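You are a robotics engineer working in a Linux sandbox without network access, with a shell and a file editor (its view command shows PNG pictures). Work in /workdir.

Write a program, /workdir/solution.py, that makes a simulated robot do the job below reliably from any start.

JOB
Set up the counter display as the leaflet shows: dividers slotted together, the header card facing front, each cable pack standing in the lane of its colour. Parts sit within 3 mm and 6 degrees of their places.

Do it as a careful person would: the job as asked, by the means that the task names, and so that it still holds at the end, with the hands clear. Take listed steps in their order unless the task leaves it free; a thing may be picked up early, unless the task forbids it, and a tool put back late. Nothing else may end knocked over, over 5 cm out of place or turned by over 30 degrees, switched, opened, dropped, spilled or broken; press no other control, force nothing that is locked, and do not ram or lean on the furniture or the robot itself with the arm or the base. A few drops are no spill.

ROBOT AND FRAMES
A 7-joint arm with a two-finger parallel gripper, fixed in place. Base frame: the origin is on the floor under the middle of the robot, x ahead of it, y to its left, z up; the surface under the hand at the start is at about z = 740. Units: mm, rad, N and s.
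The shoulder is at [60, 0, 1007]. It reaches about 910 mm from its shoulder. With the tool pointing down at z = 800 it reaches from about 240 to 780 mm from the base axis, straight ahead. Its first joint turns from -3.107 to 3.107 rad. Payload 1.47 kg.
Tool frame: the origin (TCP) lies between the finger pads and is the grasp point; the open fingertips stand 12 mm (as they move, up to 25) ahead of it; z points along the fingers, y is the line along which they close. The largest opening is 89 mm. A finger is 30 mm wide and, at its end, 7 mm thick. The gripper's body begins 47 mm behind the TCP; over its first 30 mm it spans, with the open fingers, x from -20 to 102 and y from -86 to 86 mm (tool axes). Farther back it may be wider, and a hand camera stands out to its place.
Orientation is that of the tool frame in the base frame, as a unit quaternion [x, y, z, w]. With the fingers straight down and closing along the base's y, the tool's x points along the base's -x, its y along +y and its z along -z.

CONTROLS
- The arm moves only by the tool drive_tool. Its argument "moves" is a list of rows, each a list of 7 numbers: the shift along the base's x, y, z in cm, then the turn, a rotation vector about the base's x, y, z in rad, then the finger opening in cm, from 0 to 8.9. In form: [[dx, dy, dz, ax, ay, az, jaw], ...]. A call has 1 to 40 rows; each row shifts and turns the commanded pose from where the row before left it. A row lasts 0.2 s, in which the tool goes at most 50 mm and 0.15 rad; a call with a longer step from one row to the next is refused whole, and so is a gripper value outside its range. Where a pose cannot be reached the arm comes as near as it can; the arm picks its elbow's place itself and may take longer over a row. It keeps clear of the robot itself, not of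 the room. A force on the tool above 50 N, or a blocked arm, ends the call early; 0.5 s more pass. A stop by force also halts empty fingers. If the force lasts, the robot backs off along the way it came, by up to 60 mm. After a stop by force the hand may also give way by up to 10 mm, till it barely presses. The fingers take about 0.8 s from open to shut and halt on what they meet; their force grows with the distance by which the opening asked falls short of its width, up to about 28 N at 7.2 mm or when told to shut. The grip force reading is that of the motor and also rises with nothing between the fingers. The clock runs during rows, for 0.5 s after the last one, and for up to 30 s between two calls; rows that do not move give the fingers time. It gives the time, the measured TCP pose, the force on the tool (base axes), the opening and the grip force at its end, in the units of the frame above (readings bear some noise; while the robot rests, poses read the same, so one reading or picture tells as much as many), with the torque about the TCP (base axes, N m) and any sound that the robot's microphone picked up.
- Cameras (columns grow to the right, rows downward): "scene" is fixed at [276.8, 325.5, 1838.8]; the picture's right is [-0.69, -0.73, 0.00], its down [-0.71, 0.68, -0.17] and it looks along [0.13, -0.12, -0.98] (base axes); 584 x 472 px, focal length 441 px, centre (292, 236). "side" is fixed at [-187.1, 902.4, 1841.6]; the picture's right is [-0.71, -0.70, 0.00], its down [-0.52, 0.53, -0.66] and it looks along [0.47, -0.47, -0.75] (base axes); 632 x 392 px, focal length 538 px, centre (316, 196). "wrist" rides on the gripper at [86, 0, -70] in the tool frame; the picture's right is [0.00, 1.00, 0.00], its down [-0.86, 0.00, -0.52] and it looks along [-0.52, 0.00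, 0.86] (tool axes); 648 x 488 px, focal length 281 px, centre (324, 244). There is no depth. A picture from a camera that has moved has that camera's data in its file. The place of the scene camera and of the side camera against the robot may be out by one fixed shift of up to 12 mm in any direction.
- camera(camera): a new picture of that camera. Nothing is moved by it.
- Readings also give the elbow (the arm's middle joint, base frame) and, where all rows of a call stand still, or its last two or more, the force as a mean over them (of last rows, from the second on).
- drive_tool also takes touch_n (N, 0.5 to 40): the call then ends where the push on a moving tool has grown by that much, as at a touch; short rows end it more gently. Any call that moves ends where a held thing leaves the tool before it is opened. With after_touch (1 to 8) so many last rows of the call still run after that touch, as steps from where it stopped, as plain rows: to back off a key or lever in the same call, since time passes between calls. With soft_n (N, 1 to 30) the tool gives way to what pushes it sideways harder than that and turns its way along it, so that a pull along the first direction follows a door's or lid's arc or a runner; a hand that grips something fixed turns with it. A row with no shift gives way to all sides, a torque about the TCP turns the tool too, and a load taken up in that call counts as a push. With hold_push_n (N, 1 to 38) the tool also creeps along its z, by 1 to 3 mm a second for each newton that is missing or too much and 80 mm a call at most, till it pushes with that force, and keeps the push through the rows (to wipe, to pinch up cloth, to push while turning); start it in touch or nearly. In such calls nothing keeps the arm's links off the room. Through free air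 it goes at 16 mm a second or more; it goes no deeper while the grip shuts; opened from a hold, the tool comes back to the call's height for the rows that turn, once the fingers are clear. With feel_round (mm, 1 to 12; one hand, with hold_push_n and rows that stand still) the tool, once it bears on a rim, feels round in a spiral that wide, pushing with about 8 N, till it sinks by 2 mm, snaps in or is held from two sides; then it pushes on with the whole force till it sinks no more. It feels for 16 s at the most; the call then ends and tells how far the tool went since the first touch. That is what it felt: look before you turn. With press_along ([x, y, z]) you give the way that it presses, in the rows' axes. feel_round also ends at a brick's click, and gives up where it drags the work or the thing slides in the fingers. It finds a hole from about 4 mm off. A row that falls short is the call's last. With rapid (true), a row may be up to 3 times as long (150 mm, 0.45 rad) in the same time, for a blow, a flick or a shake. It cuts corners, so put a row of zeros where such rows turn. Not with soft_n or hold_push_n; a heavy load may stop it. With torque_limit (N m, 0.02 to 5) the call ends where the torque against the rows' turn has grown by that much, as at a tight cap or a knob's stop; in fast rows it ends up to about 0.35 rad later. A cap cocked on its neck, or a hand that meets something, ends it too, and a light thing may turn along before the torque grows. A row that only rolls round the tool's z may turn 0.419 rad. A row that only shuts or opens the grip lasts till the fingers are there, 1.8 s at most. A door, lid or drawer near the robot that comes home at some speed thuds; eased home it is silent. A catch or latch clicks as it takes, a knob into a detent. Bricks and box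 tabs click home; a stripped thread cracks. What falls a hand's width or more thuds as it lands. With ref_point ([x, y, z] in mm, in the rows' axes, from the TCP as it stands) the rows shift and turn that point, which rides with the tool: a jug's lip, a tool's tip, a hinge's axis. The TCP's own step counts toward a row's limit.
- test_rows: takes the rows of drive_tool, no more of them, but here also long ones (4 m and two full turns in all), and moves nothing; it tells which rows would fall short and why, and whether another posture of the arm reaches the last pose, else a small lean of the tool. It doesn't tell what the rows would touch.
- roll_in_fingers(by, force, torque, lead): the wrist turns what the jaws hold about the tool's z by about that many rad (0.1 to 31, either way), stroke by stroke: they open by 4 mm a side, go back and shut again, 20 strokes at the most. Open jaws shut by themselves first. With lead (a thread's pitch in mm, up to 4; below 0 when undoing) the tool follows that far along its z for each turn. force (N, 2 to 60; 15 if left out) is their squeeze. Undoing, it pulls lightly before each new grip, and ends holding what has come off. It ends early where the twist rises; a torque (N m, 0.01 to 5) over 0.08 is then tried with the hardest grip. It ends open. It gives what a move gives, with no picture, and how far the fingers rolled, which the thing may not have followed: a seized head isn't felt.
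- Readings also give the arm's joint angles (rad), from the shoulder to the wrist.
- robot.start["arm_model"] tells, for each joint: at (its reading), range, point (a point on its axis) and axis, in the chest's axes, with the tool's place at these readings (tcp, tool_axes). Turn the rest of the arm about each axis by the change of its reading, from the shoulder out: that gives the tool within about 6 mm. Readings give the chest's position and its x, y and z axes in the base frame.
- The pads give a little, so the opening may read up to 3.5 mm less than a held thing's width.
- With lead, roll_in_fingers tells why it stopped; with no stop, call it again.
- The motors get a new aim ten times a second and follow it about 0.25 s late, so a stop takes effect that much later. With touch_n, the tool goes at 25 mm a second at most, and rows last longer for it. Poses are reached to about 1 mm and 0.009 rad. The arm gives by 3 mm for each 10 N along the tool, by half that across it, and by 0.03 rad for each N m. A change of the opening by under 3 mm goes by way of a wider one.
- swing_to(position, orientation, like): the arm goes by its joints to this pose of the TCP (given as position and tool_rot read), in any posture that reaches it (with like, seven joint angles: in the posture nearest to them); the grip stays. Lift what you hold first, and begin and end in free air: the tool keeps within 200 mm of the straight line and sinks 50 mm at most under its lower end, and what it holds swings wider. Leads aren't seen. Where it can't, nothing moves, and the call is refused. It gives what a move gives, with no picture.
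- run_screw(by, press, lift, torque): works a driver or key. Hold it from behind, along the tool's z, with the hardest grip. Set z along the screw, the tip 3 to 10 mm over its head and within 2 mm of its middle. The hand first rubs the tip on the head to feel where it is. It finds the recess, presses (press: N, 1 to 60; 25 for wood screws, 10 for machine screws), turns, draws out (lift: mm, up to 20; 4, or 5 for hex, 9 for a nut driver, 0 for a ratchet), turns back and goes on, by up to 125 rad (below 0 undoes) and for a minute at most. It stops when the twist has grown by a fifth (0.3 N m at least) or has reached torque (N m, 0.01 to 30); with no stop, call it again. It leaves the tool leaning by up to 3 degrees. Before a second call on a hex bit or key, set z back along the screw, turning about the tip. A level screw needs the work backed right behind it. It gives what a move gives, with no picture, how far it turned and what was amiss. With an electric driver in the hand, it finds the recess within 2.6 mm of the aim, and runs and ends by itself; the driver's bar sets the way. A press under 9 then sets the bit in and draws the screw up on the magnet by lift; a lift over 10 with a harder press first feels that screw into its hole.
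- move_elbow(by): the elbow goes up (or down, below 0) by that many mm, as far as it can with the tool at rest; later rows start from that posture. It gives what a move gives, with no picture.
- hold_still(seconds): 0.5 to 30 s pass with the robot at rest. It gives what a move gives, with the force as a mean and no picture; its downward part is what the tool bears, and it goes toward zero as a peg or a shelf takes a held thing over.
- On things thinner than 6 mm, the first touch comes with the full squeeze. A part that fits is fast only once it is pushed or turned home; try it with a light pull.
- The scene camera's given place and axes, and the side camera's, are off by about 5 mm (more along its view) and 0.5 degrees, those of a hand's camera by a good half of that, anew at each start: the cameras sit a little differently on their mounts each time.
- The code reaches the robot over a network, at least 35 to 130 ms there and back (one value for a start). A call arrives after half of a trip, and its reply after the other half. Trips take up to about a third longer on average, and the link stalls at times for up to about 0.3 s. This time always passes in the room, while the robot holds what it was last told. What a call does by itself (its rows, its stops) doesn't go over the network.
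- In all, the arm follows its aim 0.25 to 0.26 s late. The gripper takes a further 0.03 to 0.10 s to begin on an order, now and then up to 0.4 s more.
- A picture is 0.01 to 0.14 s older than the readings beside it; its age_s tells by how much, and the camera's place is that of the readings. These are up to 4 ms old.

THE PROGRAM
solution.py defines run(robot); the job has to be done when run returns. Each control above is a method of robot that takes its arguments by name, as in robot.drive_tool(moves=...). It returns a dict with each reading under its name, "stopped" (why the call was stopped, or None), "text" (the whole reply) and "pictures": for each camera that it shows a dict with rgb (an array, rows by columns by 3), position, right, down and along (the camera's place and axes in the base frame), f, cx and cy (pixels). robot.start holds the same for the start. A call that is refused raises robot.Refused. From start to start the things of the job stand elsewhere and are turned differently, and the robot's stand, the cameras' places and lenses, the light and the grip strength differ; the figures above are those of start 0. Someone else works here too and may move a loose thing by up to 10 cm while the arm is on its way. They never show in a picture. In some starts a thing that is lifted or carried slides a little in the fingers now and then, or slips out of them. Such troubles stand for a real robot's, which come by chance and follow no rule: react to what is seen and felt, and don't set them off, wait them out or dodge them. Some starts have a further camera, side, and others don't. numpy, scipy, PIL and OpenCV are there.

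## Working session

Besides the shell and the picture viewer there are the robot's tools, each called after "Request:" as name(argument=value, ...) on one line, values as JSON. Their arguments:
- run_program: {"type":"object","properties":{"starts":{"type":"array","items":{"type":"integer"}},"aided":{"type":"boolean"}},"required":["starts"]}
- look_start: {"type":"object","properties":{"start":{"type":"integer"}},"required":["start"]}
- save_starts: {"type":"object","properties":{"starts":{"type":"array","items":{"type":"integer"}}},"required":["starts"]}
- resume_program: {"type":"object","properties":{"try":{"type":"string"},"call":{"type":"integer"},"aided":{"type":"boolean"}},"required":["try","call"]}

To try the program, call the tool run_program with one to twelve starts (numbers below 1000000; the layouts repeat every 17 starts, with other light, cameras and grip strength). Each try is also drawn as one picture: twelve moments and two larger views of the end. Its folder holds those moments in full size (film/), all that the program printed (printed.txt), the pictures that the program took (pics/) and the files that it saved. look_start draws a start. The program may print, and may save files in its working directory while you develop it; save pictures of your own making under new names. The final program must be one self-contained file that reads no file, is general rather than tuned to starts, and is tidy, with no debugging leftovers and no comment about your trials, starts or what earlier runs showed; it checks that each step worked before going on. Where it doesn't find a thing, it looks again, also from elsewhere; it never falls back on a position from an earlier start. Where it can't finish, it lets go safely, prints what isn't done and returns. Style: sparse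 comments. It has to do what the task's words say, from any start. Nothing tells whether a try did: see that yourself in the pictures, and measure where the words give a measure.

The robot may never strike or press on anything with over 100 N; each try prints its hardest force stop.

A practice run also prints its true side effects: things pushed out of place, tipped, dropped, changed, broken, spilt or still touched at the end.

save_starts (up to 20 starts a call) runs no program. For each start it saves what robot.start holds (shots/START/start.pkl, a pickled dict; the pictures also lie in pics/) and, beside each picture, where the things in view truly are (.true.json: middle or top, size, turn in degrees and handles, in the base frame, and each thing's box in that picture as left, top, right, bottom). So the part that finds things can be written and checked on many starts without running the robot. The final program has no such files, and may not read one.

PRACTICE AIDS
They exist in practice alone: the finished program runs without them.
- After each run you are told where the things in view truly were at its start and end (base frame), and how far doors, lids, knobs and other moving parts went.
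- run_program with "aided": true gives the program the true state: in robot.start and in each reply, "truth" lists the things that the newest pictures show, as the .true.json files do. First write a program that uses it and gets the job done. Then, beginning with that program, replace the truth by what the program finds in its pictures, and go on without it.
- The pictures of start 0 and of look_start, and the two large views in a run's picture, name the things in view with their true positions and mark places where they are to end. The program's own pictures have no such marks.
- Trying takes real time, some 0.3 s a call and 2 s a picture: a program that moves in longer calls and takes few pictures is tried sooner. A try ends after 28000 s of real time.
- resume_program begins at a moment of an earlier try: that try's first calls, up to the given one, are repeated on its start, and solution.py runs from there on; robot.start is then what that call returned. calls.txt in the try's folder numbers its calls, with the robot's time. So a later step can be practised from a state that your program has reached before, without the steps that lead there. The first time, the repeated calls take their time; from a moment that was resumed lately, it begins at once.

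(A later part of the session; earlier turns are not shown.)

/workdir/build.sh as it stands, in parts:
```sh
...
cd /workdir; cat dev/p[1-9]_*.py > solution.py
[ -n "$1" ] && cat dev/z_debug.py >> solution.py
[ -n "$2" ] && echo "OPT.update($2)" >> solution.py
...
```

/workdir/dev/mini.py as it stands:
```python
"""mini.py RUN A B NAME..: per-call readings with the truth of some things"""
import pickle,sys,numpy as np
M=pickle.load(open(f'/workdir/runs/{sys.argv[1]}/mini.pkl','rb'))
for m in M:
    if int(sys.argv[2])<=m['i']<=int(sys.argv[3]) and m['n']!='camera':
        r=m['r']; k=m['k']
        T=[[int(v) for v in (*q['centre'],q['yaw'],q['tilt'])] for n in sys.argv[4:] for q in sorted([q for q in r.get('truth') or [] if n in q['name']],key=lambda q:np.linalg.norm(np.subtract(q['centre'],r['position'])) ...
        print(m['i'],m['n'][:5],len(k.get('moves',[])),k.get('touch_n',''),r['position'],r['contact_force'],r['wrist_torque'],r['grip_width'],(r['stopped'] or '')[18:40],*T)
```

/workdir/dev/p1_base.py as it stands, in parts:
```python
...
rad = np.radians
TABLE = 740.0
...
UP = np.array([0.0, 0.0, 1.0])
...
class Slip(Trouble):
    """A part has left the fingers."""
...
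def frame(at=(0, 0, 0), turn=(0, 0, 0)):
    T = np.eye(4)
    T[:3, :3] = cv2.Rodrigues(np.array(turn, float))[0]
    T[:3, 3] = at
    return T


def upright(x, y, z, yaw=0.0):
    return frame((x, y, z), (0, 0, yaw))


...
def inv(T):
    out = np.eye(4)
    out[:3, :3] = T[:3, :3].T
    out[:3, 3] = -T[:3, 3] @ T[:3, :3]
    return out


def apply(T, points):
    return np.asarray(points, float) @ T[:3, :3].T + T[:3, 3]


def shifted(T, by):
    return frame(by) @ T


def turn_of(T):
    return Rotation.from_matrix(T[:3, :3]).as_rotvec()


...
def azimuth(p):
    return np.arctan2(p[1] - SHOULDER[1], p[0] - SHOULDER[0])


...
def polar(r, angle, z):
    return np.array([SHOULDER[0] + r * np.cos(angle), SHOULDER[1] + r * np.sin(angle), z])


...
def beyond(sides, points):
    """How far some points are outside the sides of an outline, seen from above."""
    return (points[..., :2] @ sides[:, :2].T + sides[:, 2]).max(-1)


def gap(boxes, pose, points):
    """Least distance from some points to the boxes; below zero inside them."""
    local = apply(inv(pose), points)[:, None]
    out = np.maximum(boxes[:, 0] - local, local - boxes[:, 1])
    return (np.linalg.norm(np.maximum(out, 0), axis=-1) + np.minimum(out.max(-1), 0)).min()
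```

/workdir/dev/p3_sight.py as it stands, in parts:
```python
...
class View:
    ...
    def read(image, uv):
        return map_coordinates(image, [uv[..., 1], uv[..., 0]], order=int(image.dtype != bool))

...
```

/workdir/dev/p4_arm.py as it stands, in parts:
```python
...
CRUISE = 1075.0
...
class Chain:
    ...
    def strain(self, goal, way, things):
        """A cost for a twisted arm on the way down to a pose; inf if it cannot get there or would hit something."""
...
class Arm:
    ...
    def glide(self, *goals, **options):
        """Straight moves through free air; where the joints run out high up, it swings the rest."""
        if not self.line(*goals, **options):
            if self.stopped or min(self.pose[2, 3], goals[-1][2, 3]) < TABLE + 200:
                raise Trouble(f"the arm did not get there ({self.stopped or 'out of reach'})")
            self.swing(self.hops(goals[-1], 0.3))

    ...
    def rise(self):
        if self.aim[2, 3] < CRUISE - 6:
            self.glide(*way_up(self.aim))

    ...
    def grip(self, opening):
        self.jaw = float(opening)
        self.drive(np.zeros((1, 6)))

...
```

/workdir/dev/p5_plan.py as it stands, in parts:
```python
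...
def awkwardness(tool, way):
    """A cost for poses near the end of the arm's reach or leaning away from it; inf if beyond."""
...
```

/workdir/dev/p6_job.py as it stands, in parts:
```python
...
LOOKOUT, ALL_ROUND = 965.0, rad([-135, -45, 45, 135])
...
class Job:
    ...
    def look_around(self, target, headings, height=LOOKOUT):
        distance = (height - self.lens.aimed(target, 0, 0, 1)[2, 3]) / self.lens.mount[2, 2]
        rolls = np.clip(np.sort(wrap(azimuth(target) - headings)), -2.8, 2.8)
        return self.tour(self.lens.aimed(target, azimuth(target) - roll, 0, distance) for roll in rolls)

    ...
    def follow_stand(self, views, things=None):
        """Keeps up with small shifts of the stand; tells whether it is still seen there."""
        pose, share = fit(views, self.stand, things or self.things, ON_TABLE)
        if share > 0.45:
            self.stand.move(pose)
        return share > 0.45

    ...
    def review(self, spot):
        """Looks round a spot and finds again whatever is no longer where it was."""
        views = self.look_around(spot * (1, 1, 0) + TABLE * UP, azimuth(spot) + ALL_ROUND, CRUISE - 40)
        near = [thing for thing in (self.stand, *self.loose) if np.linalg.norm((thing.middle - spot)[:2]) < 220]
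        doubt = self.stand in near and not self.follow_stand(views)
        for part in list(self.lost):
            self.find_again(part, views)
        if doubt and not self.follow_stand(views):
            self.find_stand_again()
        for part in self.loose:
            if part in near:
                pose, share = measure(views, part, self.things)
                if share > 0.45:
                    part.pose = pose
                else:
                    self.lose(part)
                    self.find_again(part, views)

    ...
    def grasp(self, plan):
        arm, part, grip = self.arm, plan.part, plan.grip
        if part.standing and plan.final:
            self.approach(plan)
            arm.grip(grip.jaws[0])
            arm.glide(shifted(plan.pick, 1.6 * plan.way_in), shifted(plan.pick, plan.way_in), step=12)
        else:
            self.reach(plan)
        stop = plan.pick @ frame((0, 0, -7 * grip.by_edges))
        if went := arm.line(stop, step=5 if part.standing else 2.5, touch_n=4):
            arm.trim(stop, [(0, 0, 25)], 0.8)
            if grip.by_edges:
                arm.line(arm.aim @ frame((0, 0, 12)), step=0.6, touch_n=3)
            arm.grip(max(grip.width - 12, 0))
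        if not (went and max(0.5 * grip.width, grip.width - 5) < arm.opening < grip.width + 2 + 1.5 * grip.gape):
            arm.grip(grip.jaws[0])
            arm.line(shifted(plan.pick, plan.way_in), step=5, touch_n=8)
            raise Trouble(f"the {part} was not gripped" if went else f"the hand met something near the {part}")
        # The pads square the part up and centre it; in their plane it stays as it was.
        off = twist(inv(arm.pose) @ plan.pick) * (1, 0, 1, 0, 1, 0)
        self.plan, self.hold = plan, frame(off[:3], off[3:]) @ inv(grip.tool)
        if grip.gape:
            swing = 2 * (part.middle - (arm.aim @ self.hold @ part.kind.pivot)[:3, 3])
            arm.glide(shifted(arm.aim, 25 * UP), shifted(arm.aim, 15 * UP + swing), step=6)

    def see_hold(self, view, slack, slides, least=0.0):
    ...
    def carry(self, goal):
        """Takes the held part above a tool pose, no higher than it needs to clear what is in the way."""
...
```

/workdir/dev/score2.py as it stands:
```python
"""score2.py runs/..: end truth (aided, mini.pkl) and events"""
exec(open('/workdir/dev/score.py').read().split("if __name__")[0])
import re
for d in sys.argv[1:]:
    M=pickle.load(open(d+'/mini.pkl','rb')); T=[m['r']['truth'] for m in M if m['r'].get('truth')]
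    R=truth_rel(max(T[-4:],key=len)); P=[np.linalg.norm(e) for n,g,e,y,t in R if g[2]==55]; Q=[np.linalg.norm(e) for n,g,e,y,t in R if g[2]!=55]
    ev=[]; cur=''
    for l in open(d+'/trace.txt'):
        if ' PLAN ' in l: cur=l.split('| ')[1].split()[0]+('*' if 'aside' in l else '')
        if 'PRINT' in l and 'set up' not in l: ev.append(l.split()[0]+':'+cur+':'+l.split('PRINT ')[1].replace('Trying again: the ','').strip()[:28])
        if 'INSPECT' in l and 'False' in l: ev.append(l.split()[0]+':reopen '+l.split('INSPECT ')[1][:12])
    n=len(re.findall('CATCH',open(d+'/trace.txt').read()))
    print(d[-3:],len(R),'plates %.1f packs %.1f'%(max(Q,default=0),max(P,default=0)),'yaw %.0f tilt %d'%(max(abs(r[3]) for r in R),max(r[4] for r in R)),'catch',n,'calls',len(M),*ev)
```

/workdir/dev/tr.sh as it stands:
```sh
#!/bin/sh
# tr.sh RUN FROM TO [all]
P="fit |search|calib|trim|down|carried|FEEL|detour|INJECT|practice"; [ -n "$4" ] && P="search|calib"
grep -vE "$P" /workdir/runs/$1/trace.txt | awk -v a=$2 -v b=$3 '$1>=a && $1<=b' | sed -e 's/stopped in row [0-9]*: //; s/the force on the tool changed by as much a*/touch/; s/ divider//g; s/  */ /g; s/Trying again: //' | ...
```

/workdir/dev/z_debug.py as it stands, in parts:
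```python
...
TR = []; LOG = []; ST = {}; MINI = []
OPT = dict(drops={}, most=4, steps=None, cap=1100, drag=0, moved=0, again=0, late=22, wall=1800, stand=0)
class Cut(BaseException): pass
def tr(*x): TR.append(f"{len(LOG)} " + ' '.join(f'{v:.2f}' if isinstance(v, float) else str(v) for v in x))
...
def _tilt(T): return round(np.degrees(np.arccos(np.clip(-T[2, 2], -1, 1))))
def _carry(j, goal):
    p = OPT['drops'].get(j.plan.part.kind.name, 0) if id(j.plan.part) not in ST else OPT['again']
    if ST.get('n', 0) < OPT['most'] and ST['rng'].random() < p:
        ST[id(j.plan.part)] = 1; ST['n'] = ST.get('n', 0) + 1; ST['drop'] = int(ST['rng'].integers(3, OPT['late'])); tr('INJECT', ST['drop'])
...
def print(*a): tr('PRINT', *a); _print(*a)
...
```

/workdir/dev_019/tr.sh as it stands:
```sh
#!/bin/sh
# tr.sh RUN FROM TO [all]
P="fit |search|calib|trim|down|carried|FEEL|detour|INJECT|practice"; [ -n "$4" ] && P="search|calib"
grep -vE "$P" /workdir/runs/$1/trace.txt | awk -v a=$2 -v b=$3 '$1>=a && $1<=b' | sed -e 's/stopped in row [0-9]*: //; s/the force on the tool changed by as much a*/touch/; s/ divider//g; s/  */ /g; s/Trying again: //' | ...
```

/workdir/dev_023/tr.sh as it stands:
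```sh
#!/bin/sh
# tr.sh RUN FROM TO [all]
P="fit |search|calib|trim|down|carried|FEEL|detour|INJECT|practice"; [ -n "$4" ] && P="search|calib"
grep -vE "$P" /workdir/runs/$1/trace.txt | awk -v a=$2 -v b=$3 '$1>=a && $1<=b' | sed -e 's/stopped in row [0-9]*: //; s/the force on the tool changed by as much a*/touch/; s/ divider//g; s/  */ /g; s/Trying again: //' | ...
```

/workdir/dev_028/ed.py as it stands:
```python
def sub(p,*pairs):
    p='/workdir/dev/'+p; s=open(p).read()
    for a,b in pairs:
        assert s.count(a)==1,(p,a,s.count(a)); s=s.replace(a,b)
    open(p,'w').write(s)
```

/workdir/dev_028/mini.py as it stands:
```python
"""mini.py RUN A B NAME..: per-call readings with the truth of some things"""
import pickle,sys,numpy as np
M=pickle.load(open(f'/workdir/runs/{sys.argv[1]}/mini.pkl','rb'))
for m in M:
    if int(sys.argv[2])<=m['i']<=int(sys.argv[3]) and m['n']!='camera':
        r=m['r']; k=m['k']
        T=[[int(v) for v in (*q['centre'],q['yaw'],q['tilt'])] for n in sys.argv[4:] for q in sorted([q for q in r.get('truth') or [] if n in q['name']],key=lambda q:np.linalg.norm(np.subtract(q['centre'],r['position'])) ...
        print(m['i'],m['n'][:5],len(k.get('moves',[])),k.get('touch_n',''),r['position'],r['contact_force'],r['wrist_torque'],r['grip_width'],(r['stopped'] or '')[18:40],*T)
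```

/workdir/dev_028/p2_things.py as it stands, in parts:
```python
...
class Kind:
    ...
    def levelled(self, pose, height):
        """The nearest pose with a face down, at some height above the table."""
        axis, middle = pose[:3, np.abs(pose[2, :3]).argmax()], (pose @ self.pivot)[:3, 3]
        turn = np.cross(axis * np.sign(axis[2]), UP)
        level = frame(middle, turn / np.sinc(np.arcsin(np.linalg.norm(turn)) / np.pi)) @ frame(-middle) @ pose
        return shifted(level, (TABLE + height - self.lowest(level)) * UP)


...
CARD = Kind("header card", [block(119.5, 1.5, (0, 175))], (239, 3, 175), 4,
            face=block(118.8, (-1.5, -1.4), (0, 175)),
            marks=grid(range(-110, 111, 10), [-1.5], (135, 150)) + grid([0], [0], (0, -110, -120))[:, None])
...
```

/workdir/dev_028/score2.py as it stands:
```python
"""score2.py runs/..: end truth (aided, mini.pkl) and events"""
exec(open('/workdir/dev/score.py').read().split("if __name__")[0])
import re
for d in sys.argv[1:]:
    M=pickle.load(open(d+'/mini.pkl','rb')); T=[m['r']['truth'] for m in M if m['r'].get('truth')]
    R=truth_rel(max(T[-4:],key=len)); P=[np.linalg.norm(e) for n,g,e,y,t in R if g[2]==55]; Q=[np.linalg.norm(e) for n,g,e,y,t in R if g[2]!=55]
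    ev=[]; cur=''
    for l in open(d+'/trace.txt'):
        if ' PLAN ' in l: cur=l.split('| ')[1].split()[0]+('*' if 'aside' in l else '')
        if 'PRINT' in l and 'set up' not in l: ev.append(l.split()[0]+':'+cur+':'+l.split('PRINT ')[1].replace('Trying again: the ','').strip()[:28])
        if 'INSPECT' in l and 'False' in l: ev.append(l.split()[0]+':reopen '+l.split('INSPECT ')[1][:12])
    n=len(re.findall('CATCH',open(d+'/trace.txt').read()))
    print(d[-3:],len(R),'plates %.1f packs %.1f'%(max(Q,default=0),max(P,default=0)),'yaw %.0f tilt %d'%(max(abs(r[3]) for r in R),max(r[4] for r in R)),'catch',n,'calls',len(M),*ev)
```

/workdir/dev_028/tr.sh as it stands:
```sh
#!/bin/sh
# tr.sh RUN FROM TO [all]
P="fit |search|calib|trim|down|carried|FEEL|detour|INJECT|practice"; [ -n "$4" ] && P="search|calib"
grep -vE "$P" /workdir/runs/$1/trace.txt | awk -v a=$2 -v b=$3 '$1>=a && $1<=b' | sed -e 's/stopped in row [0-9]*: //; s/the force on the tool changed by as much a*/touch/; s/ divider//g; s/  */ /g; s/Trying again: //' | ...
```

View /tmp/a.png

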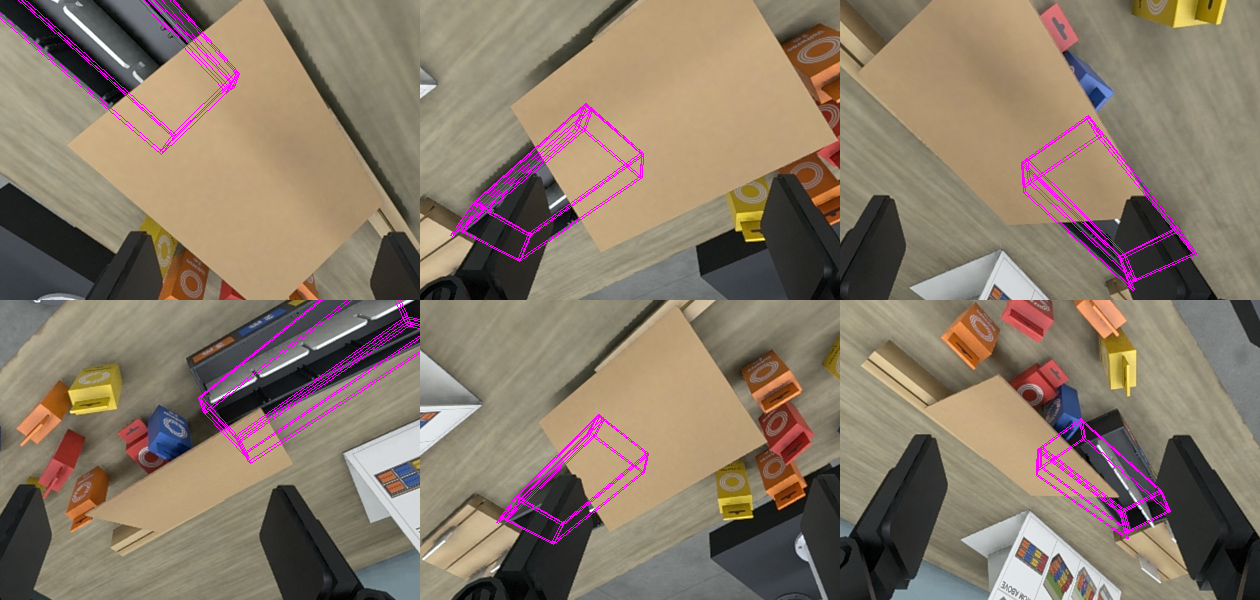

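```bash
cd /workdir; python - <<'E'
exec(open('dev/ed.py').read())
sub('p6_job.py',('''            swing = 2 * (part.middle - (arm.aim @ self.hold @ part.kind.pivot)[:3, 3])
            arm.glide(shifted(arm.aim, 25 * UP), shifted(arm.aim, 15 * UP + swing), step=6)
''','''            self.tip_up(part)

    def tip_up(self, part):
        """Raises a plate about its far edge till it is in line with the fingers."""
        start = self.arm.aim
        turn, span = turn_of(start @ self.hold @ inv(part.pose)), 2 * (part.middle - start[:3, 3])
        arc = [span - apply(frame(turn=share * turn), (1 + 0.03 * share) * span) for share in np.linspace(0, 1, 25)]
        self.arm.glide(*(shifted(start, shift) for shift in arc), touch_n=15)
'''),
('''        views = self.look_around(spot * (1, 1, 0) + TABLE * UP, azimuth(spot) + ALL_ROUND, CRUISE - 40)
        near = [thing for thing in (self.stand, *self.loose) if np.linalg.norm((thing.middle - spot)[:2]) < 220]
        doubt = self.stand in near and not self.follow_stand(views)
''','''        spot = np.array([*spot[:2], TABLE])
        views = self.look_around(spot, azimuth(spot) + ALL_ROUND, CRUISE - 40)
        near = [part for part in self.loose if np.linalg.norm((part.middle - spot)[:2]) < 220]
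        doubt = self.stand.gap(spot[None]) < 150 and not self.follow_stand(views)
'''))
sub('z_debug.py',("stand=0)","stand=0, flat=0)"),('''def _carry(j, goal):
''','''def _flat(j):
    rng, card, a = ST['rng'], j.plan.part, j.arm; oth = [t for t in j.things if t is not card]
    for _ in range(3000):
        p = polar(rng.uniform(330, 720), azimuth(j.stand.middle) + rng.uniform(-.9, .4), TABLE); s = rng.choice([-1, 1]); Y = upright(*p, azimuth(p) + np.pi / 2 + rng.choice([0, np.pi]) + rng.normal() * .5)
        T = CARD.levelled(Y @ frame(turn=(s * np.pi / 2, 0, 0)) @ inv(CARD.pivot), 0); c = replace(card, pose=T); g = shifted(T @ frame(turn=(-s * rad(65), 0, 0)), 6 * UP) @ inv(j.hold)
        if min(t.gap(c.hull) for t in oth) > 8 and min(c.gap(t.hull) for t in oth) > 8 and beyond(j.table.sides, c.hull).max() < 0 and awkwardness(g, 40 * UP) < 6 and j.arm.chain.strain(g, 40 * UP, oth) < 9: break
    else: return
    tr('INJECT FLAT', p); j.carry(g); a.glide(g); a.grip(70); a.rise(); raise Slip('the part slipped out')
def _carry(j, goal):
    if OPT['flat'] and j.plan.part.kind is CARD and 'flat' not in ST:
        ST['flat'] = 1
        if ST['rng'].random() < OPT['flat']: _flat(j)
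'''))
E
./build.sh d "flat=1,steps=[2],cap=800,wall=1200"
```

```text
1923 solution.py
```

Request:
run_program(starts=[236,237,238,239,240,241,242,243,244,245], aided=true)

```text
start 236: the program ran to its end; ended at 410 s after 225 calls; force stops 0; side effects: none; picture: runs/030_start236/film.png
truly, at the start (base frame, mm): display stand middle [275.0, 475.0, 769.0], turned -75.0 degrees; long divider middle [127.0, 735.0, 770.0], turned -45.0 degrees; short divider middle [50.0, 742.0, 770.0], turned -45.0 degrees; short divider middle [134.0, 658.0, 770.0], turned -45.0 degrees; short divider middle [163.0, 771.0, 770.0], turned -45.0 degrees; header card middle [586.0, 374.0, 831.0], turned -45.0 degrees; red cable pack middle [467.0, 267.0, 791.0], turned -36.0 degrees; red cable pack middle [430.0, 159.0, 791.0], turned -36.0 degrees; yellow cable pack middle [371.0, 299.0, 791.0], turned -39.0 degrees; yellow cable pack middle [554.0, 242.0, 791.0], turned -102.0 degrees; blue cable pack middle [533.0, 85.0, 791.0], turned -62.0 degrees; blue cable pack middle [400.0, 354.0, 791.0], turned -44.0 degrees; orange cable pack middle [507.0, 358.0, 791.0], turned 140.0 degrees; orange cable pack middle [359.0, 190.0, 791.0], turned -49.0 degrees
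truly, at the end (base frame, mm): display stand middle [276.0, 475.0, 769.0], turned -75.0 degrees; long divider middle [127.0, 735.0, 770.0], turned -45.0 degrees; short divider middle [50.0, 742.0, 770.0], turned -45.0 degrees; short divider middle [134.0, 658.0, 770.0], turned -45.0 degrees; short divider middle [163.0, 771.0, 770.0], turned -45.0 degrees; header card middle [319.0, 487.0, 831.0], turned -75.0 degrees; red cable pack middle [467.0, 267.0, 791.0], turned -36.0 degrees; red cable pack middle [430.0, 159.0, 791.0], turned -36.0 degrees; yellow cable pack middle [371.0, 299.0, 791.0], turned -39.0 degrees; yellow cable pack middle [554.0, 242.0, 791.0], turned -102.0 degrees; blue cable pack middle [533.0, 85.0, 791.0], turned -62.0 degrees; blue cable pack middle [400.0, 354.0, 791.0], turned -44.0 degrees; orange cable pack middle [507.0, 358.0, 791.0], turned 140.0 degrees; orange cable pack middle [359.0, 190.0, 791.0], turned -49.0 degrees; leaflet middle [432.0, 793.0, 873.0], turned -52.0 degrees
Trying again: the part slipped out.
The display is set up.

start 237: the program ran to its end; ended at 453 s after 239 calls; force stops 0; side effects: none; picture: runs/030_start237/film.png
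truly, at the start (base frame, mm): display stand middle [321.0, 513.0, 769.0], turned -56.0 degrees; long divider middle [127.0, 735.0, 770.0], turned -45.0 degrees; short divider middle [50.0, 742.0, 770.0], turned -45.0 degrees; short divider middle [134.0, 658.0, 770.0], turned -45.0 degrees; short divider middle [163.0, 771.0, 770.0], turned -45.0 degrees; header card middle [586.0, 374.0, 831.0], turned -45.0 degrees; red cable pack middle [541.0, 316.0, 791.0], turned -43.0 degrees; red cable pack middle [406.0, 254.0, 791.0], turned 162.0 degrees; yellow cable pack middle [279.0, 288.0, 791.0], turned -58.0 degrees; yellow cable pack middle [573.0, 176.0, 791.0], turned -49.0 degrees; blue cable pack middle [520.0, 108.0, 791.0], turned -34.0 degrees; blue cable pack middle [425.0, 359.0, 791.0], turned -158.0 degrees; orange cable pack middle [608.0, 264.0, 791.0], turned 89.0 degrees; orange cable pack middle [334.0, 212.0, 791.0], turned -51.0 degrees
truly, at the end (base frame, mm): display stand middle [321.0, 514.0, 769.0], turned -56.0 degrees; long divider middle [127.0, 735.0, 770.0], turned -45.0 degrees; short divider middle [50.0, 742.0, 770.0], turned -45.0 degrees; short divider middle [134.0, 658.0, 770.0], turned -45.0 degrees; short divider middle [163.0, 771.0, 770.0], turned -45.0 degrees; header card middle [356.0, 538.0, 831.0], turned -56.0 degrees; red cable pack middle [541.0, 316.0, 791.0], turned -43.0 degrees; red cable pack middle [406.0, 254.0, 791.0], turned 162.0 degrees; yellow cable pack middle [279.0, 288.0, 791.0], turned -58.0 degrees; yellow cable pack middle [573.0, 176.0, 791.0], turned -49.0 degrees; blue cable pack middle [520.0, 108.0, 791.0], turned -34.0 degrees; blue cable pack middle [425.0, 359.0, 791.0], turned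 -158.0 degrees; orange cable pack middle [608.0, 264.0, 791.0], turned 89.0 degrees; orange cable pack middle [334.0, 212.0, 791.0], turned -51.0 degrees; leaflet middle [378.0, 735.0, 873.0], turned -46.0 degrees
Trying again: the part slipped out.
The display is set up.

start 238: the program ran to its end; ended at 402 s after 219 calls; force stops 0; side effects: none; picture: runs/030_start238/film.png
truly, at the start (base frame, mm): display stand middle [491.0, 271.0, 769.0], turned -85.0 degrees; long divider middle [510.0, 580.0, 770.0], turned -90.0 degrees; short divider middle [460.0, 640.0, 770.0], turned -90.0 degrees; short divider middle [460.0, 520.0, 770.0], turned -90.0 degrees; short divider middle [560.0, 580.0, 770.0], turned -90.0 degrees; header card middle [579.0, 0.0, 831.0], turned -90.0 degrees; red cable pack middle [317.0, 21.0, 791.0], turned -164.0 degrees; red cable pack middle [353.0, -83.0, 791.0], turned -96.0 degrees; yellow cable pack middle [404.0, 91.0, 791.0], turned -85.0 degrees; yellow cable pack middle [511.0, -160.0, 791.0], turned -63.0 degrees; blue cable pack middle [429.0, -54.0, 791.0], turned -71.0 degrees; blue cable pack middle [330.0, 174.0, 791.0], turned -80.0 degrees; orange cable pack middle [511.0, 29.0, 791.0], turned -105.0 degrees; orange cable pack middle [283.0, 94.0, 791.0], turned -98.0 degrees
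truly, at the end (base frame, mm): display stand middle [492.0, 270.0, 769.0], turned -85.0 degrees; long divider middle [510.0, 580.0, 770.0], turned -90.0 degrees; short divider middle [460.0, 640.0, 770.0], turned -90.0 degrees; short divider middle [460.0, 520.0, 770.0], turned -90.0 degrees; short divider middle [560.0, 580.0, 770.0], turned -90.0 degrees; header card middle [536.0, 275.0, 831.0], turned -85.0 degrees; red cable pack middle [317.0, 21.0, 791.0], turned -164.0 degrees; red cable pack middle [353.0, -83.0, 791.0], turned -96.0 degrees; yellow cable pack middle [404.0, 91.0, 791.0], turned -85.0 degrees; yellow cable pack middle [511.0, -160.0, 791.0], turned -63.0 degrees; blue cable pack middle [429.0, -54.0, 791.0], turned -71.0 degrees; blue cable pack middle [330.0, 174.0, 791.0], turned -80.0 degrees; orange cable pack middle [511.0, 29.0, 791.0], turned -105.0 degrees; orange cable pack middle [283.0, 94.0, 791.0], turned -98.0 degrees
Trying again: the part slipped out.
The display is set up.

start 239: the program ran to its end; ended at 582 s after 292 calls; force stops 0; side effects: none; picture: runs/030_start239/film.png
truly, at the start (base frame, mm): display stand middle [416.0, 181.0, 769.0], turned -112.0 degrees; long divider middle [510.0, 480.0, 770.0], turned -90.0 degrees; short divider middle [460.0, 540.0, 770.0], turned -90.0 degrees; short divider middle [460.0, 420.0, 770.0], turned -90.0 degrees; short divider middle [560.0, 480.0, 770.0], turned -90.0 degrees; header card middle [579.0, -100.0, 831.0], turned -90.0 degrees; red cable pack middle [499.0, -78.0, 791.0], turned -85.0 degrees; red cable pack middle [345.0, -191.0, 791.0], turned -87.0 degrees; yellow cable pack middle [384.0, -15.0, 791.0], turned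 -63.0 degrees; yellow cable pack middle [397.0, -254.0, 791.0], turned -93.0 degrees; blue cable pack middle [290.0, -105.0, 791.0], turned -98.0 degrees; blue cable pack middle [481.0, -2.0, 791.0], turned -75.0 degrees; orange cable pack middle [505.0, -146.0, 791.0], turned -130.0 degrees; orange cable pack middle [292.0, -34.0, 791.0], turned -95.0 degrees
truly, at the end (base frame, mm): display stand middle [417.0, 180.0, 769.0], turned -112.0 degrees; long divider middle [510.0, 480.0, 770.0], turned -90.0 degrees; short divider middle [460.0, 540.0, 770.0], turned -90.0 degrees; short divider middle [460.0, 420.0, 770.0], turned -90.0 degrees; short divider middle [560.0, 480.0, 770.0], turned -90.0 degrees; header card middle [458.0, 163.0, 831.0], turned -112.0 degrees; red cable pack middle [499.0, -78.0, 791.0], turned -85.0 degrees; red cable pack middle [345.0, -191.0, 791.0], turned -87.0 degrees; yellow cable pack middle [384.0, -15.0, 791.0], turned -63.0 degrees; yellow cable pack middle [397.0, -254.0, 791.0], turned -93.0 degrees; blue cable pack middle [290.0, -105.0, 791.0], turned -98.0 degrees; blue cable pack middle [481.0, -2.0, 791.0], turned -75.0 degrees; orange cable pack middle [505.0, -146.0, 791.0], turned -130.0 degrees; orange cable pack middle [292.0, -34.0, 791.0], turned -95.0 degrees
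Trying again: the part slipped out.
Trying again: the arm did not get there (stopped in row 2: the force on the tool changed by as much as was asked; the commanded pose now lies on the row's line, as far along as the tool got).
Trying again: the arm did not get there (out of reach).
The display is set up.

start 240: the program ran to its end; ended at 424 s after 215 calls; force stops 0; side effects: none; picture: runs/030_start240/film.png
truly, at the start (base frame, mm): display stand middle [444.0, 258.0, 769.0], turned -97.0 degrees; long divider middle [510.0, 530.0, 770.0], turned -90.0 degrees; short divider middle [460.0, 590.0, 770.0], turned -90.0 degrees; short divider middle [460.0, 470.0, 770.0], turned -90.0 degrees; short divider middle [560.0, 530.0, 770.0], turned -90.0 degrees; header card middle [579.0, -50.0, 831.0], turned -90.0 degrees; red cable pack middle [447.0, -12.0, 791.0], turned -97.0 degrees; red cable pack middle [364.0, -17.0, 791.0], turned -44.0 degrees; yellow cable pack middle [406.0, 59.0, 791.0], turned -79.0 degrees; yellow cable pack middle [467.0, -122.0, 791.0], turned -75.0 degrees; blue cable pack middle [307.0, -187.0, 791.0], turned -51.0 degrees; blue cable pack middle [483.0, 88.0, 791.0], turned -86.0 degrees; orange cable pack middle [505.0, -30.0, 791.0], turned -89.0 degrees; orange cable pack middle [294.0, -32.0, 791.0], turned -72.0 degrees
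truly, at the end (base frame, mm): display stand middle [445.0, 258.0, 769.0], turned -97.0 degrees; long divider middle [510.0, 530.0, 770.0], turned -90.0 degrees; short divider middle [460.0, 590.0, 770.0], turned -90.0 degrees; short divider middle [460.0, 470.0, 770.0], turned -90.0 degrees; short divider middle [560.0, 530.0, 770.0], turned -90.0 degrees; header card middle [489.0, 253.0, 831.0], turned -97.0 degrees; red cable pack middle [447.0, -12.0, 791.0], turned -97.0 degrees; red cable pack middle [364.0, -17.0, 791.0], turned -44.0 degrees; yellow cable pack middle [406.0, 59.0, 791.0], turned -79.0 degrees; yellow cable pack middle [467.0, -122.0, 791.0], turned -75.0 degrees; blue cable pack middle [307.0, -187.0, 791.0], turned -51.0 degrees; blue cable pack middle [483.0, 88.0, 791.0], turned -86.0 degrees; orange cable pack middle [505.0, -30.0, 791.0], turned -89.0 degrees; orange cable pack middle [294.0, -32.0, 791.0], turned -72.0 degrees
Trying again: the part slipped out.
The display is set up.

start 241: the program ran to its end; ended at 461 s after 248 calls; force stops 0; side effects: none; picture: runs/030_start241/film.png
truly, at the start (base frame, mm): display stand middle [220.0, 467.0, 769.0], turned -47.0 degrees; long divider middle [57.0, 735.0, 770.0], turned -45.0 degrees; short divider middle [-21.0, 742.0, 770.0], turned -45.0 degrees; short divider middle [64.0, 658.0, 770.0], turned -45.0 degrees; short divider middle [92.0, 771.0, 770.0], turned -45.0 degrees; header card middle [515.0, 374.0, 831.0], turned -45.0 degrees; red cable pack middle [389.0, 274.0, 791.0], turned -42.0 degrees; red cable pack middle [317.0, 184.0, 791.0], turned -54.0 degrees; yellow cable pack middle [224.0, 290.0, 791.0], turned -50.0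 degrees; yellow cable pack middle [458.0, 121.0, 791.0], turned -47.0 degrees; blue cable pack middle [399.0, 67.0, 791.0], turned -27.0 degrees; blue cable pack middle [396.0, 401.0, 791.0], turned -56.0 degrees; orange cable pack middle [467.0, 255.0, 791.0], turned -58.0 degrees; orange cable pack middle [343.0, 235.0, 791.0], turned -56.0 degrees
truly, at the end (base frame, mm): display stand middle [220.0, 468.0, 769.0], turned -47.0 degrees; long divider middle [57.0, 735.0, 770.0], turned -45.0 degrees; short divider middle [-21.0, 742.0, 770.0], turned -45.0 degrees; short divider middle [64.0, 658.0, 770.0], turned -45.0 degrees; short divider middle [92.0, 771.0, 770.0], turned -45.0 degrees; header card middle [251.0, 497.0, 831.0], turned -47.0 degrees; red cable pack middle [389.0, 274.0, 791.0], turned -42.0 degrees; red cable pack middle [317.0, 184.0, 791.0], turned -54.0 degrees; yellow cable pack middle [224.0, 290.0, 791.0], turned -50.0 degrees; yellow cable pack middle [458.0, 121.0, 791.0], turned -47.0 degrees; blue cable pack middle [399.0, 67.0, 791.0], turned -27.0 degrees; blue cable pack middle [396.0, 401.0, 791.0], turned -56.0 degrees; orange cable pack middle [467.0, 255.0, 791.0], turned -58.0 degrees; orange cable pack middle [343.0, 235.0, 791.0], turned -56.0 degrees
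Trying again: the part slipped out.
The display is set up.

start 242: the program ran to its end; ended at 476 s after 249 calls; force stops 0; side effects: none; picture: runs/030_start242/film.png
truly, at the start (base frame, mm): display stand middle [308.0, 522.0, 769.0], turned -151.0 degrees; long divider middle [127.0, 735.0, 770.0], turned -45.0 degrees; short divider middle [49.0, 742.0, 770.0], turned -45.0 degrees; short divider middle [134.0, 658.0, 770.0], turned -45.0 degrees; short divider middle [163.0, 771.0, 770.0], turned -45.0 degrees; header card middle [586.0, 374.0, 831.0], turned -45.0 degrees; red cable pack middle [425.0, 342.0, 791.0], turned 52.0 degrees; red cable pack middle [431.0, 168.0, 791.0], turned -47.0 degrees; yellow cable pack middle [369.0, 294.0, 791.0], turned -4.0 degrees; yellow cable pack middle [581.0, 162.0, 791.0], turned -12.0 degrees; blue cable pack middle [489.0, 80.0, 791.0], turned 103.0 degrees; blue cable pack middle [454.0, 432.0, 791.0], turned 170.0 degrees; orange cable pack middle [550.0, 287.0, 791.0], turned -57.0 degrees; orange cable pack middle [301.0, 231.0, 791.0], turned -41.0 degrees
truly, at the end (base frame, mm): display stand middle [309.0, 520.0, 769.0], turned -152.0 degrees; long divider middle [127.0, 735.0, 770.0], turned -45.0 degrees; short divider middle [49.0, 742.0, 770.0], turned -45.0 degrees; short divider middle [134.0, 658.0, 770.0], turned -45.0 degrees; short divider middle [163.0, 771.0, 770.0], turned -45.0 degrees; header card middle [330.0, 482.0, 831.0], turned -152.0 degrees; red cable pack middle [425.0, 342.0, 791.0], turned 52.0 degrees; red cable pack middle [431.0, 168.0, 791.0], turned -47.0 degrees; yellow cable pack middle [369.0, 294.0, 791.0], turned -4.0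 degrees; yellow cable pack middle [581.0, 162.0, 791.0], turned -12.0 degrees; blue cable pack middle [489.0, 80.0, 791.0], turned 103.0 degrees; blue cable pack middle [454.0, 432.0, 791.0], turned 170.0 degrees; orange cable pack middle [550.0, 287.0, 791.0], turned -57.0 degrees; orange cable pack middle [301.0, 231.0, 791.0], turned -41.0 degrees; leaflet middle [490.0, 823.0, 873.0], turned -54.0 degrees
Trying again: the part slipped out.
The display is set up.

start 243: the program ran to its end; ended at 505 s after 291 calls; force stops 0; side effects: none; picture: runs/030_start243/film.png
truly, at the start (base frame, mm): display stand middle [343.0, 486.0, 769.0], turned 58.0 degrees; long divider middle [127.0, 735.0, 770.0], turned -45.0 degrees; short divider middle [50.0, 742.0, 770.0], turned -45.0 degrees; short divider middle [134.0, 658.0, 770.0], turned -45.0 degrees; short divider middle [163.0, 771.0, 770.0], turned -45.0 degrees; header card middle [586.0, 374.0, 831.0], turned -45.0 degrees; red cable pack middle [471.0, 298.0, 791.0], turned -25.0 degrees; red cable pack middle [389.0, 196.0, 791.0], turned -29.0 degrees; yellow cable pack middle [370.0, 310.0, 791.0], turned -71.0 degrees; yellow cable pack middle [611.0, 204.0, 791.0], turned -61.0 degrees; blue cable pack middle [548.0, 142.0, 791.0], turned 153.0 degrees; blue cable pack middle [431.0, 401.0, 791.0], turned -66.0 degrees; orange cable pack middle [561.0, 286.0, 791.0], turned -19.0 degrees; orange cable pack middle [262.0, 281.0, 791.0], turned -46.0 degrees
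truly, at the end (base frame, mm): display stand middle [343.0, 490.0, 769.0], turned 58.0 degrees; long divider middle [127.0, 735.0, 770.0], turned -45.0 degrees; short divider middle [50.0, 742.0, 770.0], turned -45.0 degrees; short divider middle [134.0, 658.0, 770.0], turned -45.0 degrees; short divider middle [163.0, 771.0, 770.0], turned -45.0 degrees; header card middle [307.0, 513.0, 831.0], turned 58.0 degrees; red cable pack middle [471.0, 298.0, 791.0], turned -25.0 degrees; red cable pack middle [389.0, 196.0, 791.0], turned -29.0 degrees; yellow cable pack middle [370.0, 310.0, 791.0], turned -71.0 degrees; yellow cable pack middle [611.0, 204.0, 791.0], turned -61.0 degrees; blue cable pack middle [548.0, 142.0, 791.0], turned 153.0 degrees; blue cable pack middle [431.0, 401.0, 791.0], turned -66.0 degrees; orange cable pack middle [561.0, 286.0, 791.0], turned -19.0 degrees; orange cable pack middle [262.0, 281.0, 791.0], turned -46.0 degrees
Trying again: the part slipped out.
The display is set up.

start 244: the program ran to its end; ended at 418 s after 221 calls; force stops 0; side effects: none; picture: runs/030_start244/film.png
truly, at the start (base frame, mm): display stand middle [314.0, 501.0, 769.0], turned -27.0 degrees; long divider middle [163.0, 771.0, 770.0], turned -45.0 degrees; short divider middle [85.0, 778.0, 770.0], turned -45.0 degrees; short divider middle [170.0, 693.0, 770.0], turned -45.0 degrees; short divider middle [198.0, 806.0, 770.0], turned -45.0 degrees; header card middle [622.0, 409.0, 831.0], turned -45.0 degrees; red cable pack middle [431.0, 346.0, 791.0], turned -55.0 degrees; red cable pack middle [510.0, 278.0, 791.0], turned -29.0 degrees; yellow cable pack middle [293.0, 339.0, 791.0], turned -39.0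 degrees; yellow cable pack middle [583.0, 239.0, 791.0], turned -38.0 degrees; blue cable pack middle [575.0, 148.0, 791.0], turned -133.0 degrees; blue cable pack middle [525.0, 415.0, 791.0], turned -72.0 degrees; orange cable pack middle [595.0, 308.0, 791.0], turned -40.0 degrees; orange cable pack middle [422.0, 251.0, 791.0], turned -26.0 degrees
truly, at the end (base frame, mm): display stand middle [313.0, 500.0, 769.0], turned -27.0 degrees; long divider middle [163.0, 771.0, 770.0], turned -45.0 degrees; short divider middle [85.0, 778.0, 770.0], turned -45.0 degrees; short divider middle [170.0, 693.0, 770.0], turned -45.0 degrees; short divider middle [198.0, 806.0, 770.0], turned -45.0 degrees; header card middle [334.0, 540.0, 831.0], turned -27.0 degrees; red cable pack middle [431.0, 346.0, 791.0], turned -55.0 degrees; red cable pack middle [510.0, 278.0, 791.0], turned -29.0 degrees; yellow cable pack middle [293.0, 339.0, 791.0], turned -39.0 degrees; yellow cable pack middle [583.0, 239.0, 791.0], turned -38.0 degrees; blue cable pack middle [575.0, 148.0, 791.0], turned -133.0 degrees; blue cable pack middle [525.0, 415.0, 791.0], turned -72.0 degrees; orange cable pack middle [595.0, 308.0, 791.0], turned -40.0 degrees; orange cable pack middle [422.0, 251.0, 791.0], turned -26.0 degrees
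Trying again: the part slipped out.
The display is set up.

start 245: the program ran to its end; ended at 472 s after 244 calls; force stops 0; side effects: none; picture: runs/030_start245/film.png
truly, at the start (base frame, mm): display stand middle [452.0, 158.0, 769.0], turned -65.0 degrees; long divider middle [510.0, 430.0, 770.0], turned -90.0 degrees; short divider middle [460.0, 490.0, 770.0], turned -90.0 degrees; short divider middle [460.0, 370.0, 770.0], turned -90.0 degrees; short divider middle [560.0, 430.0, 770.0], turned -90.0 degrees; header card middle [579.0, -150.0, 831.0], turned -90.0 degrees; red cable pack middle [520.0, -164.0, 791.0], turned -105.0 degrees; red cable pack middle [318.0, -162.0, 791.0], turned -97.0 degrees; yellow cable pack middle [379.0, -75.0, 791.0], turned -11.0 degrees; yellow cable pack middle [530.0, -304.0, 791.0], turned -76.0 degrees; blue cable pack middle [304.0, -289.0, 791.0], turned 36.0 degrees; blue cable pack middle [516.0, -67.0, 791.0], turned -80.0 degrees; orange cable pack middle [430.0, -197.0, 791.0], turned -39.0 degrees; orange cable pack middle [289.0, -80.0, 791.0], turned -85.0 degrees
truly, at the end (base frame, mm): display stand middle [452.0, 157.0, 769.0], turned -65.0 degrees; long divider middle [510.0, 430.0, 770.0], turned -90.0 degrees; short divider middle [460.0, 490.0, 770.0], turned -90.0 degrees; short divider middle [460.0, 370.0, 770.0], turned -90.0 degrees; short divider middle [560.0, 430.0, 770.0], turned -90.0 degrees; header card middle [491.0, 176.0, 831.0], turned -65.0 degrees; red cable pack middle [520.0, -164.0, 791.0], turned -105.0 degrees; red cable pack middle [318.0, -162.0, 791.0], turned -97.0 degrees; yellow cable pack middle [379.0, -75.0, 791.0],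 turned -11.0 degrees; yellow cable pack middle [530.0, -304.0, 791.0], turned -76.0 degrees; blue cable pack middle [304.0, -289.0, 791.0], turned 36.0 degrees; blue cable pack middle [516.0, -67.0, 791.0], turned -80.0 degrees; orange cable pack middle [430.0, -197.0, 791.0], turned -39.0 degrees; orange cable pack middle [289.0, -80.0, 791.0], turned -85.0 degrees; leaflet middle [799.0, 280.0, 873.0], turned -76.0 degrees
Trying again: the part slipped out.
The display is set up.
```

```bash
cd /workdir; for s in 236 237 238 240 241 242 243 244 245; do echo -n "$s: "; grep -E "INJECT|PLAN|PRINT|NOPLAN" runs/030_start$s/trace.txt | awk '/INJECT/{f=1} f' | grep -vE "INJECT|slipped|is set up" | sed 's/header card/card/g; s/  */ /g; s/^[0-9]* PLAN //; s/| card//; s/aside //; s/ to .*//; s/tilts //' | tr '\n' ';'; echo; done; sh dev/tr.sh 030_start239 60 300 | grep -v REVIEW| cut -c1-150 | head -40; python dev/score2.py runs/030_* | cut -c1-100
```

```text
236: table  [714. 170. 741.] 0 0 w 0 0;holder  [738. 46. 742.] 50 0 w 3 18;card  [592. 372. 831.] 10 10 w 3 0;
237: table  [736. 182. 741.] 0 0 w 0 0;holder  [705. 8. 742.] 50 0 w 3 18;card  [591. 371. 863.] 70 20 w 3 0;
238: table  [741. -75. 741.] 0 0 w 0 0;holder  [ 594. -329. 742.] 35 90 w 3 30;card  [581. 4. 830.] 10 10 w 3 0;
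240: table  [ 757. -153. 741.] 20 20 w 0 0;holder  [ 623. -390. 741.] 50 0 w 3 18;card  [579. -50. 830.] 10 10 w 3 0;
241: table  [723. 252. 741.] 20 20 w 0 0;table  [778. 161. 742.] 20 20 w 0 0;holder  [691. 87. 742.] 35 90 w 3 30;card  [516. 377. 831.] 10 10 w 3 0;
242: table  [713. 165. 742.] 20 20 w 0 0;table  [768. 75. 742.] 20 20 w 0 0;holder  [607. -62. 742.] 65 0 w 3 10;card  [588. 374. 831.] 10 10 w 3 0;
243: table  [719. 130. 742.] 0 0 w 0 0;holder  [698. 7. 742.] 65 0 w 3 10;stand  [599. 362. 863.] 0 90 w 3 0;card  [307. 512. 829.] 10 10 w 3 0;
244: table  [717. 149. 742.] 0 0 w 0 0;stand  [692. 4. 743.] 65 0 w 3 10;card  [358. 527. 863.] 60 30 w 3 0;
245: table  [ 754. -158. 741.] 20 20 w 0 0;table  [ 703. -447. 741.] 20 20 w 0 0;holder  [ 595. -487. 741.] 50 0 w 3 18;card  [ 581. -149. 830.] 10 10 w 3 0;
60 PRINT the part slipped out.
62 seated [344.6 487.1 182.1 24.8 -1.7 -7.7] w 69.70
79 LOCATE header card 4 0.66 [ 697.9 -293.9 742.3] up [ -1. 100. -2.] TRUE [ 0.1 -0.1 -1.3] 90
95 LOCATE header card 4 0.90 [ 698.2 -294.1 741.9] up [ 0. 100. -0.] TRUE [-0.2 0.1 -0.9] 90
95 PLAN aside table | header card [ 698. -294. 742.] tilts 0 0 w 0 0 to [ 530. -435. 742.] [ 0. 1. -0.]
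103 stop: touch [ 0.2 -1.1 -0.4] [ 698.6 -296. 767.5]
105 DRAGGED [-168.5 -141.4 -0. ] [ 532.3 -436.3 767. ] [ 1.5 -0.3 5.6]
121 PLAN aside holder | header card [ 535. -432. 742.] tilts 35 90 w 3 30 to [ 579. -100. 832.] [0. 0. 1.]
129 stop: touch [ 0.9 -4. 0.9] [ 413.6 -499.9 760.6]
129 PRINT the arm did not get there (touchs was asked; the commanded pose now lies on the row's line, as far along as the tool got).
138 seated [-311.5 10.9 86.6 29.4 110.6 110.7] w 2.90
140 PRINT the arm did not get there (out of reach).
142 REFUSED it found no way there; nothing moved
154 LOCATE header card 3 0.75 [ 477.9 -379.5 742. ] up [ 0. 100. 0.] TRUE [ 0.1 0.5 -1. ] 90
170 LOCATE header card 4 0.70 [ 478.4 -378.2 741.6] up [ -0. 100. 0.] TRUE [-0.4 -0.8 -0.6] 90
170 PLAN aside table | header card [ 478. -378. 742.] tilts 0 0 w 0 0 to [ 489. -437. 742.] [-0. 1. 0.]
176 stop: touch [0.3 1. 0.4] [ 478.5 -378.5 767.1]
177 DRAGGED [ 10.4 -59.1 -0. ] [ 490.5 -437.4 767. ] [-0.4 2.4 6.2]
193 PLAN aside holder | header card [ 490. -436. 741.] tilts 35 90 w 3 30 to [ 579. -100. 832.] [0. 0. 1.]
201 held 4.20 [ 3.8 187.2 -81.4 -1. -0.1 -0. ]
226 CATCH [-0.2 0.3 0.2 -0. 0.1 -0.1] [ 0.8 0.7 -0.1] [ -2. -20. 8.]
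227 seated [ 1.5 -2.3 0.3 -0.3 0. 0.9] w 3.10
245 PLAN header card | header card [579. -97. 831.] tilts 10 10 w 3 0 to [458. 164. 832.] [0. 0. 1.]
253 held 2.70 [-0.8 -0.1 0.5 -0.2 -0.1 0.1]
282 stop: touch [-0.1 0.3 0.4] [457.4 162.4 911.8]
282 seated [-0.1 1.1 -0.8 0.1 -0. -0. ] w 2.70
292 INSPECT header card True [-0.6 -0.6 -0. 0.4 -0. -0.2]
292 PRINT The display is set up.
292 time 477.69 84.27
236 1 plates 0.8 packs 0.0 yaw 0 tilt 0 catch 0 calls 225 62:header:part slipped out.
237 1 plates 2.0 packs 0.0 yaw 0 tilt 1 catch 2 calls 239 62:header:part slipped out.
238 1 plates 1.3 packs 0.0 yaw 0 tilt 0 catch 1 calls 219 59:header:part slipped out.
239 1 plates 0.6 packs 0.0 yaw 0 tilt 0 catch 1 calls 291 60:header:part slipped out. 129:header*:ar
240 1 plates 0.6 packs 0.0 yaw 0 tilt 0 catch 0 calls 215 63:header:part slipped out.
241 1 plates 1.9 packs 0.0 yaw 0 tilt 1 catch 0 calls 248 63:header:part slipped out.
242 1 plates 1.2 packs 0.0 yaw 0 tilt 0 catch 0 calls 249 61:header:part slipped out.
243 1 plates 1.7 packs 0.0 yaw 0 tilt 1 catch 1 calls 290 61:header:part slipped out.
244 1 plates 1.1 packs 0.0 yaw 0 tilt 1 catch 0 calls 221 63:header:part slipped out.
245 1 plates 1.3 packs 0.0 yaw 0 tilt 0 catch 0 calls 244 59:header:part slipped out.
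```

```bash
cd /workdir; python dev/mini.py 030_start239 125 141 'header card' | cut -c1-200; python - <<'E'
import pickle,glob,numpy as np
for f in sorted(glob.glob('/workdir/runs/030_*/mini.pkl')):
    M=pickle.load(open(f,'rb'))
    for a,b in zip(M,M[1:]):
        if b['k'].get('touch_n')==15: print(f[-12:-9],a['r']['contact_force'],a['r']['wrist_torque'],a['r']['grip_width'],'->',b['r']['contact_force'],b['r']['wrist_torque'],b['r']['grip_width'])
E
```

```text
125 drive 18 6 [399.9, -522.8, 807.1] [0.3, 0.1, 0.3] [0.01, 0.02, 0.0] 51.7  [534, -433, 741, -120, 90]
126 drive 1 4 [398.7, -522.4, 807.1] [-0.4, -0.4, -0.6] [0.0, -0.01, 0.02] 51.7  [534, -433, 741, -120, 90]
127 drive 27 4 [417.6, -490.2, 753.2] [0.1, 0.3, 0.3] [0.02, -0.01, 0.01] 51.7  [534, -433, 741, -120, 90]
128 drive 1  [413.7, -498.4, 753.9] [0.4, -14.4, -0.1] [0.12, -0.36, 0.15] 29.5  [532, -438, 742, -119, 90]
129 drive 24 15 [413.6, -499.9, 760.6] [0.9, -4.0, 0.9] [0.56, -0.39, 0.1] 26.7 the force on the tool  [532, -438, 746, -119, 91]
130 drive 1  [413.4, -499.9, 760.8] [1.5, -3.0, 1.9] [0.58, -0.4, 0.07] 26.7  [532, -438, 747, -119, 91]
131 drive 4  [412.5, -497.8, 790.4] [0.1, 0.7, 2.9] [0.59, -0.28, -0.03] 20.8  [533, -435, 762, -119, 91]
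132 drive 17  [392.1, -469.9, 1018.4] [0.2, 0.1, -1.8] [-0.02, 0.05, 0.02] 2.9  [492, -444, 916, -120, 90]
133 swing 0  [398.4, -457.0, 974.5] [0.3, -0.2, -0.2] [0.03, 0.05, 0.0] 2.9  [510, -406, 897, -119, 87]
134 swing 0  [384.4, -438.5, 904.5] [-0.1, 0.3, -0.5] [-0.06, 0.03, -0.05] 2.9  [506, -373, 862, -120, 87]
135 swing 0  [355.0, -429.5, 878.5] [-0.7, -0.4, -0.4] [-0.02, 0.02, -0.01] 2.9  [480, -356, 878, -119, 90]
136 drive 16  [365.7, -445.5, 850.0] [-0.1, 0.2, -0.5] [-0.05, 0.04, -0.01] 2.9  [491, -373, 850, -119, 90]
137 drive 1  [365.7, -445.6, 850.0] [0.8, -0.8, -1.1] [-0.03, 0.04, -0.01] 2.9  [491, -373, 850, -119, 90]
138 drive 28 4 [365.0, -442.9, 831.0] [-0.1, 0.1, -0.7] [-0.05, 0.03, 0.0] 2.9  [491, -371, 830, -120, 90]
139 drive 1  [365.0, -442.9, 830.9] [-0.3, 1.0, -0.5] [0.02, 0.01, 0.02] 10.1  [487, -371, 787, -117, 89]
140 drive 9  [365.0, -442.9, 830.9] [0.1, -0.2, -0.1] [-0.01, -0.01, -0.03] 10.1  [487, -371, 787, -117, 89]
141 drive 10  [357.9, -434.1, 1075.7] [0.0, -0.7, -0.2] [0.03, -0.01, 0.0] 10.1  [478, -379, 741, -116, 90]
236 [-1.2, -0.6, 3.5] [0.48, -0.3, 0.08] 17.4 -> [0.3, 0.7, -1.3] [-0.03, 0.0, -0.01] 2.9
237 [0.4, -1.1, 2.2] [0.57, -0.27, -0.02] 18.2 -> [0.5, 0.6, -0.3] [-0.04, 0.0, -0.01] 2.9
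238 [-0.1, -0.8, 3.7] [0.72, -0.38, -0.02] 26.8 -> [-1.6, -2.2, 6.7] [0.4, -0.2, 0.01] 4.0
239 [0.4, -14.4, -0.1] [0.12, -0.36, 0.15] 29.5 -> [0.9, -4.0, 0.9] [0.56, -0.39, 0.1] 26.7
239 [0.0, -0.8, 4.3] [0.81, -0.33, -0.07] 29.4 -> [0.0, -1.6, 5.4] [0.47, -0.16, 0.02] 4.2
240 [-0.8, 0.2, 3.8] [0.16, -0.59, 0.08] 17.7 -> [-0.3, 0.2, -1.1] [-0.03, 0.05, 0.02] 2.9
241 [0.4, -1.4, 3.1] [0.65, 0.34, 0.02] 27.5 -> [0.6, -1.2, 4.2] [0.35, 0.18, -0.08] 3.5
242 [1.0, 0.1, 2.6] [0.22, -0.43, -0.01] 11.4 -> [0.0, -0.1, -0.6] [-0.01, 0.02, -0.01] 2.7
243 [0.3, -0.2, 1.8] [0.42, -0.24, -0.01] 11.7 -> [0.0, -0.2, -0.5] [-0.02, -0.01, -0.04] 2.9
244 [0.1, 0.7, 1.3] [0.51, -0.24, 0.01] 10.8 -> [0.6, 0.3, -0.8] [-0.03, -0.01, -0.02] 2.8
245 [-1.8, -1.4, 4.2] [0.17, -0.65, 0.1] 19.4 -> [-0.1, 0.7, -0.7] [-0.03, 0.04, 0.02] 2.6
```

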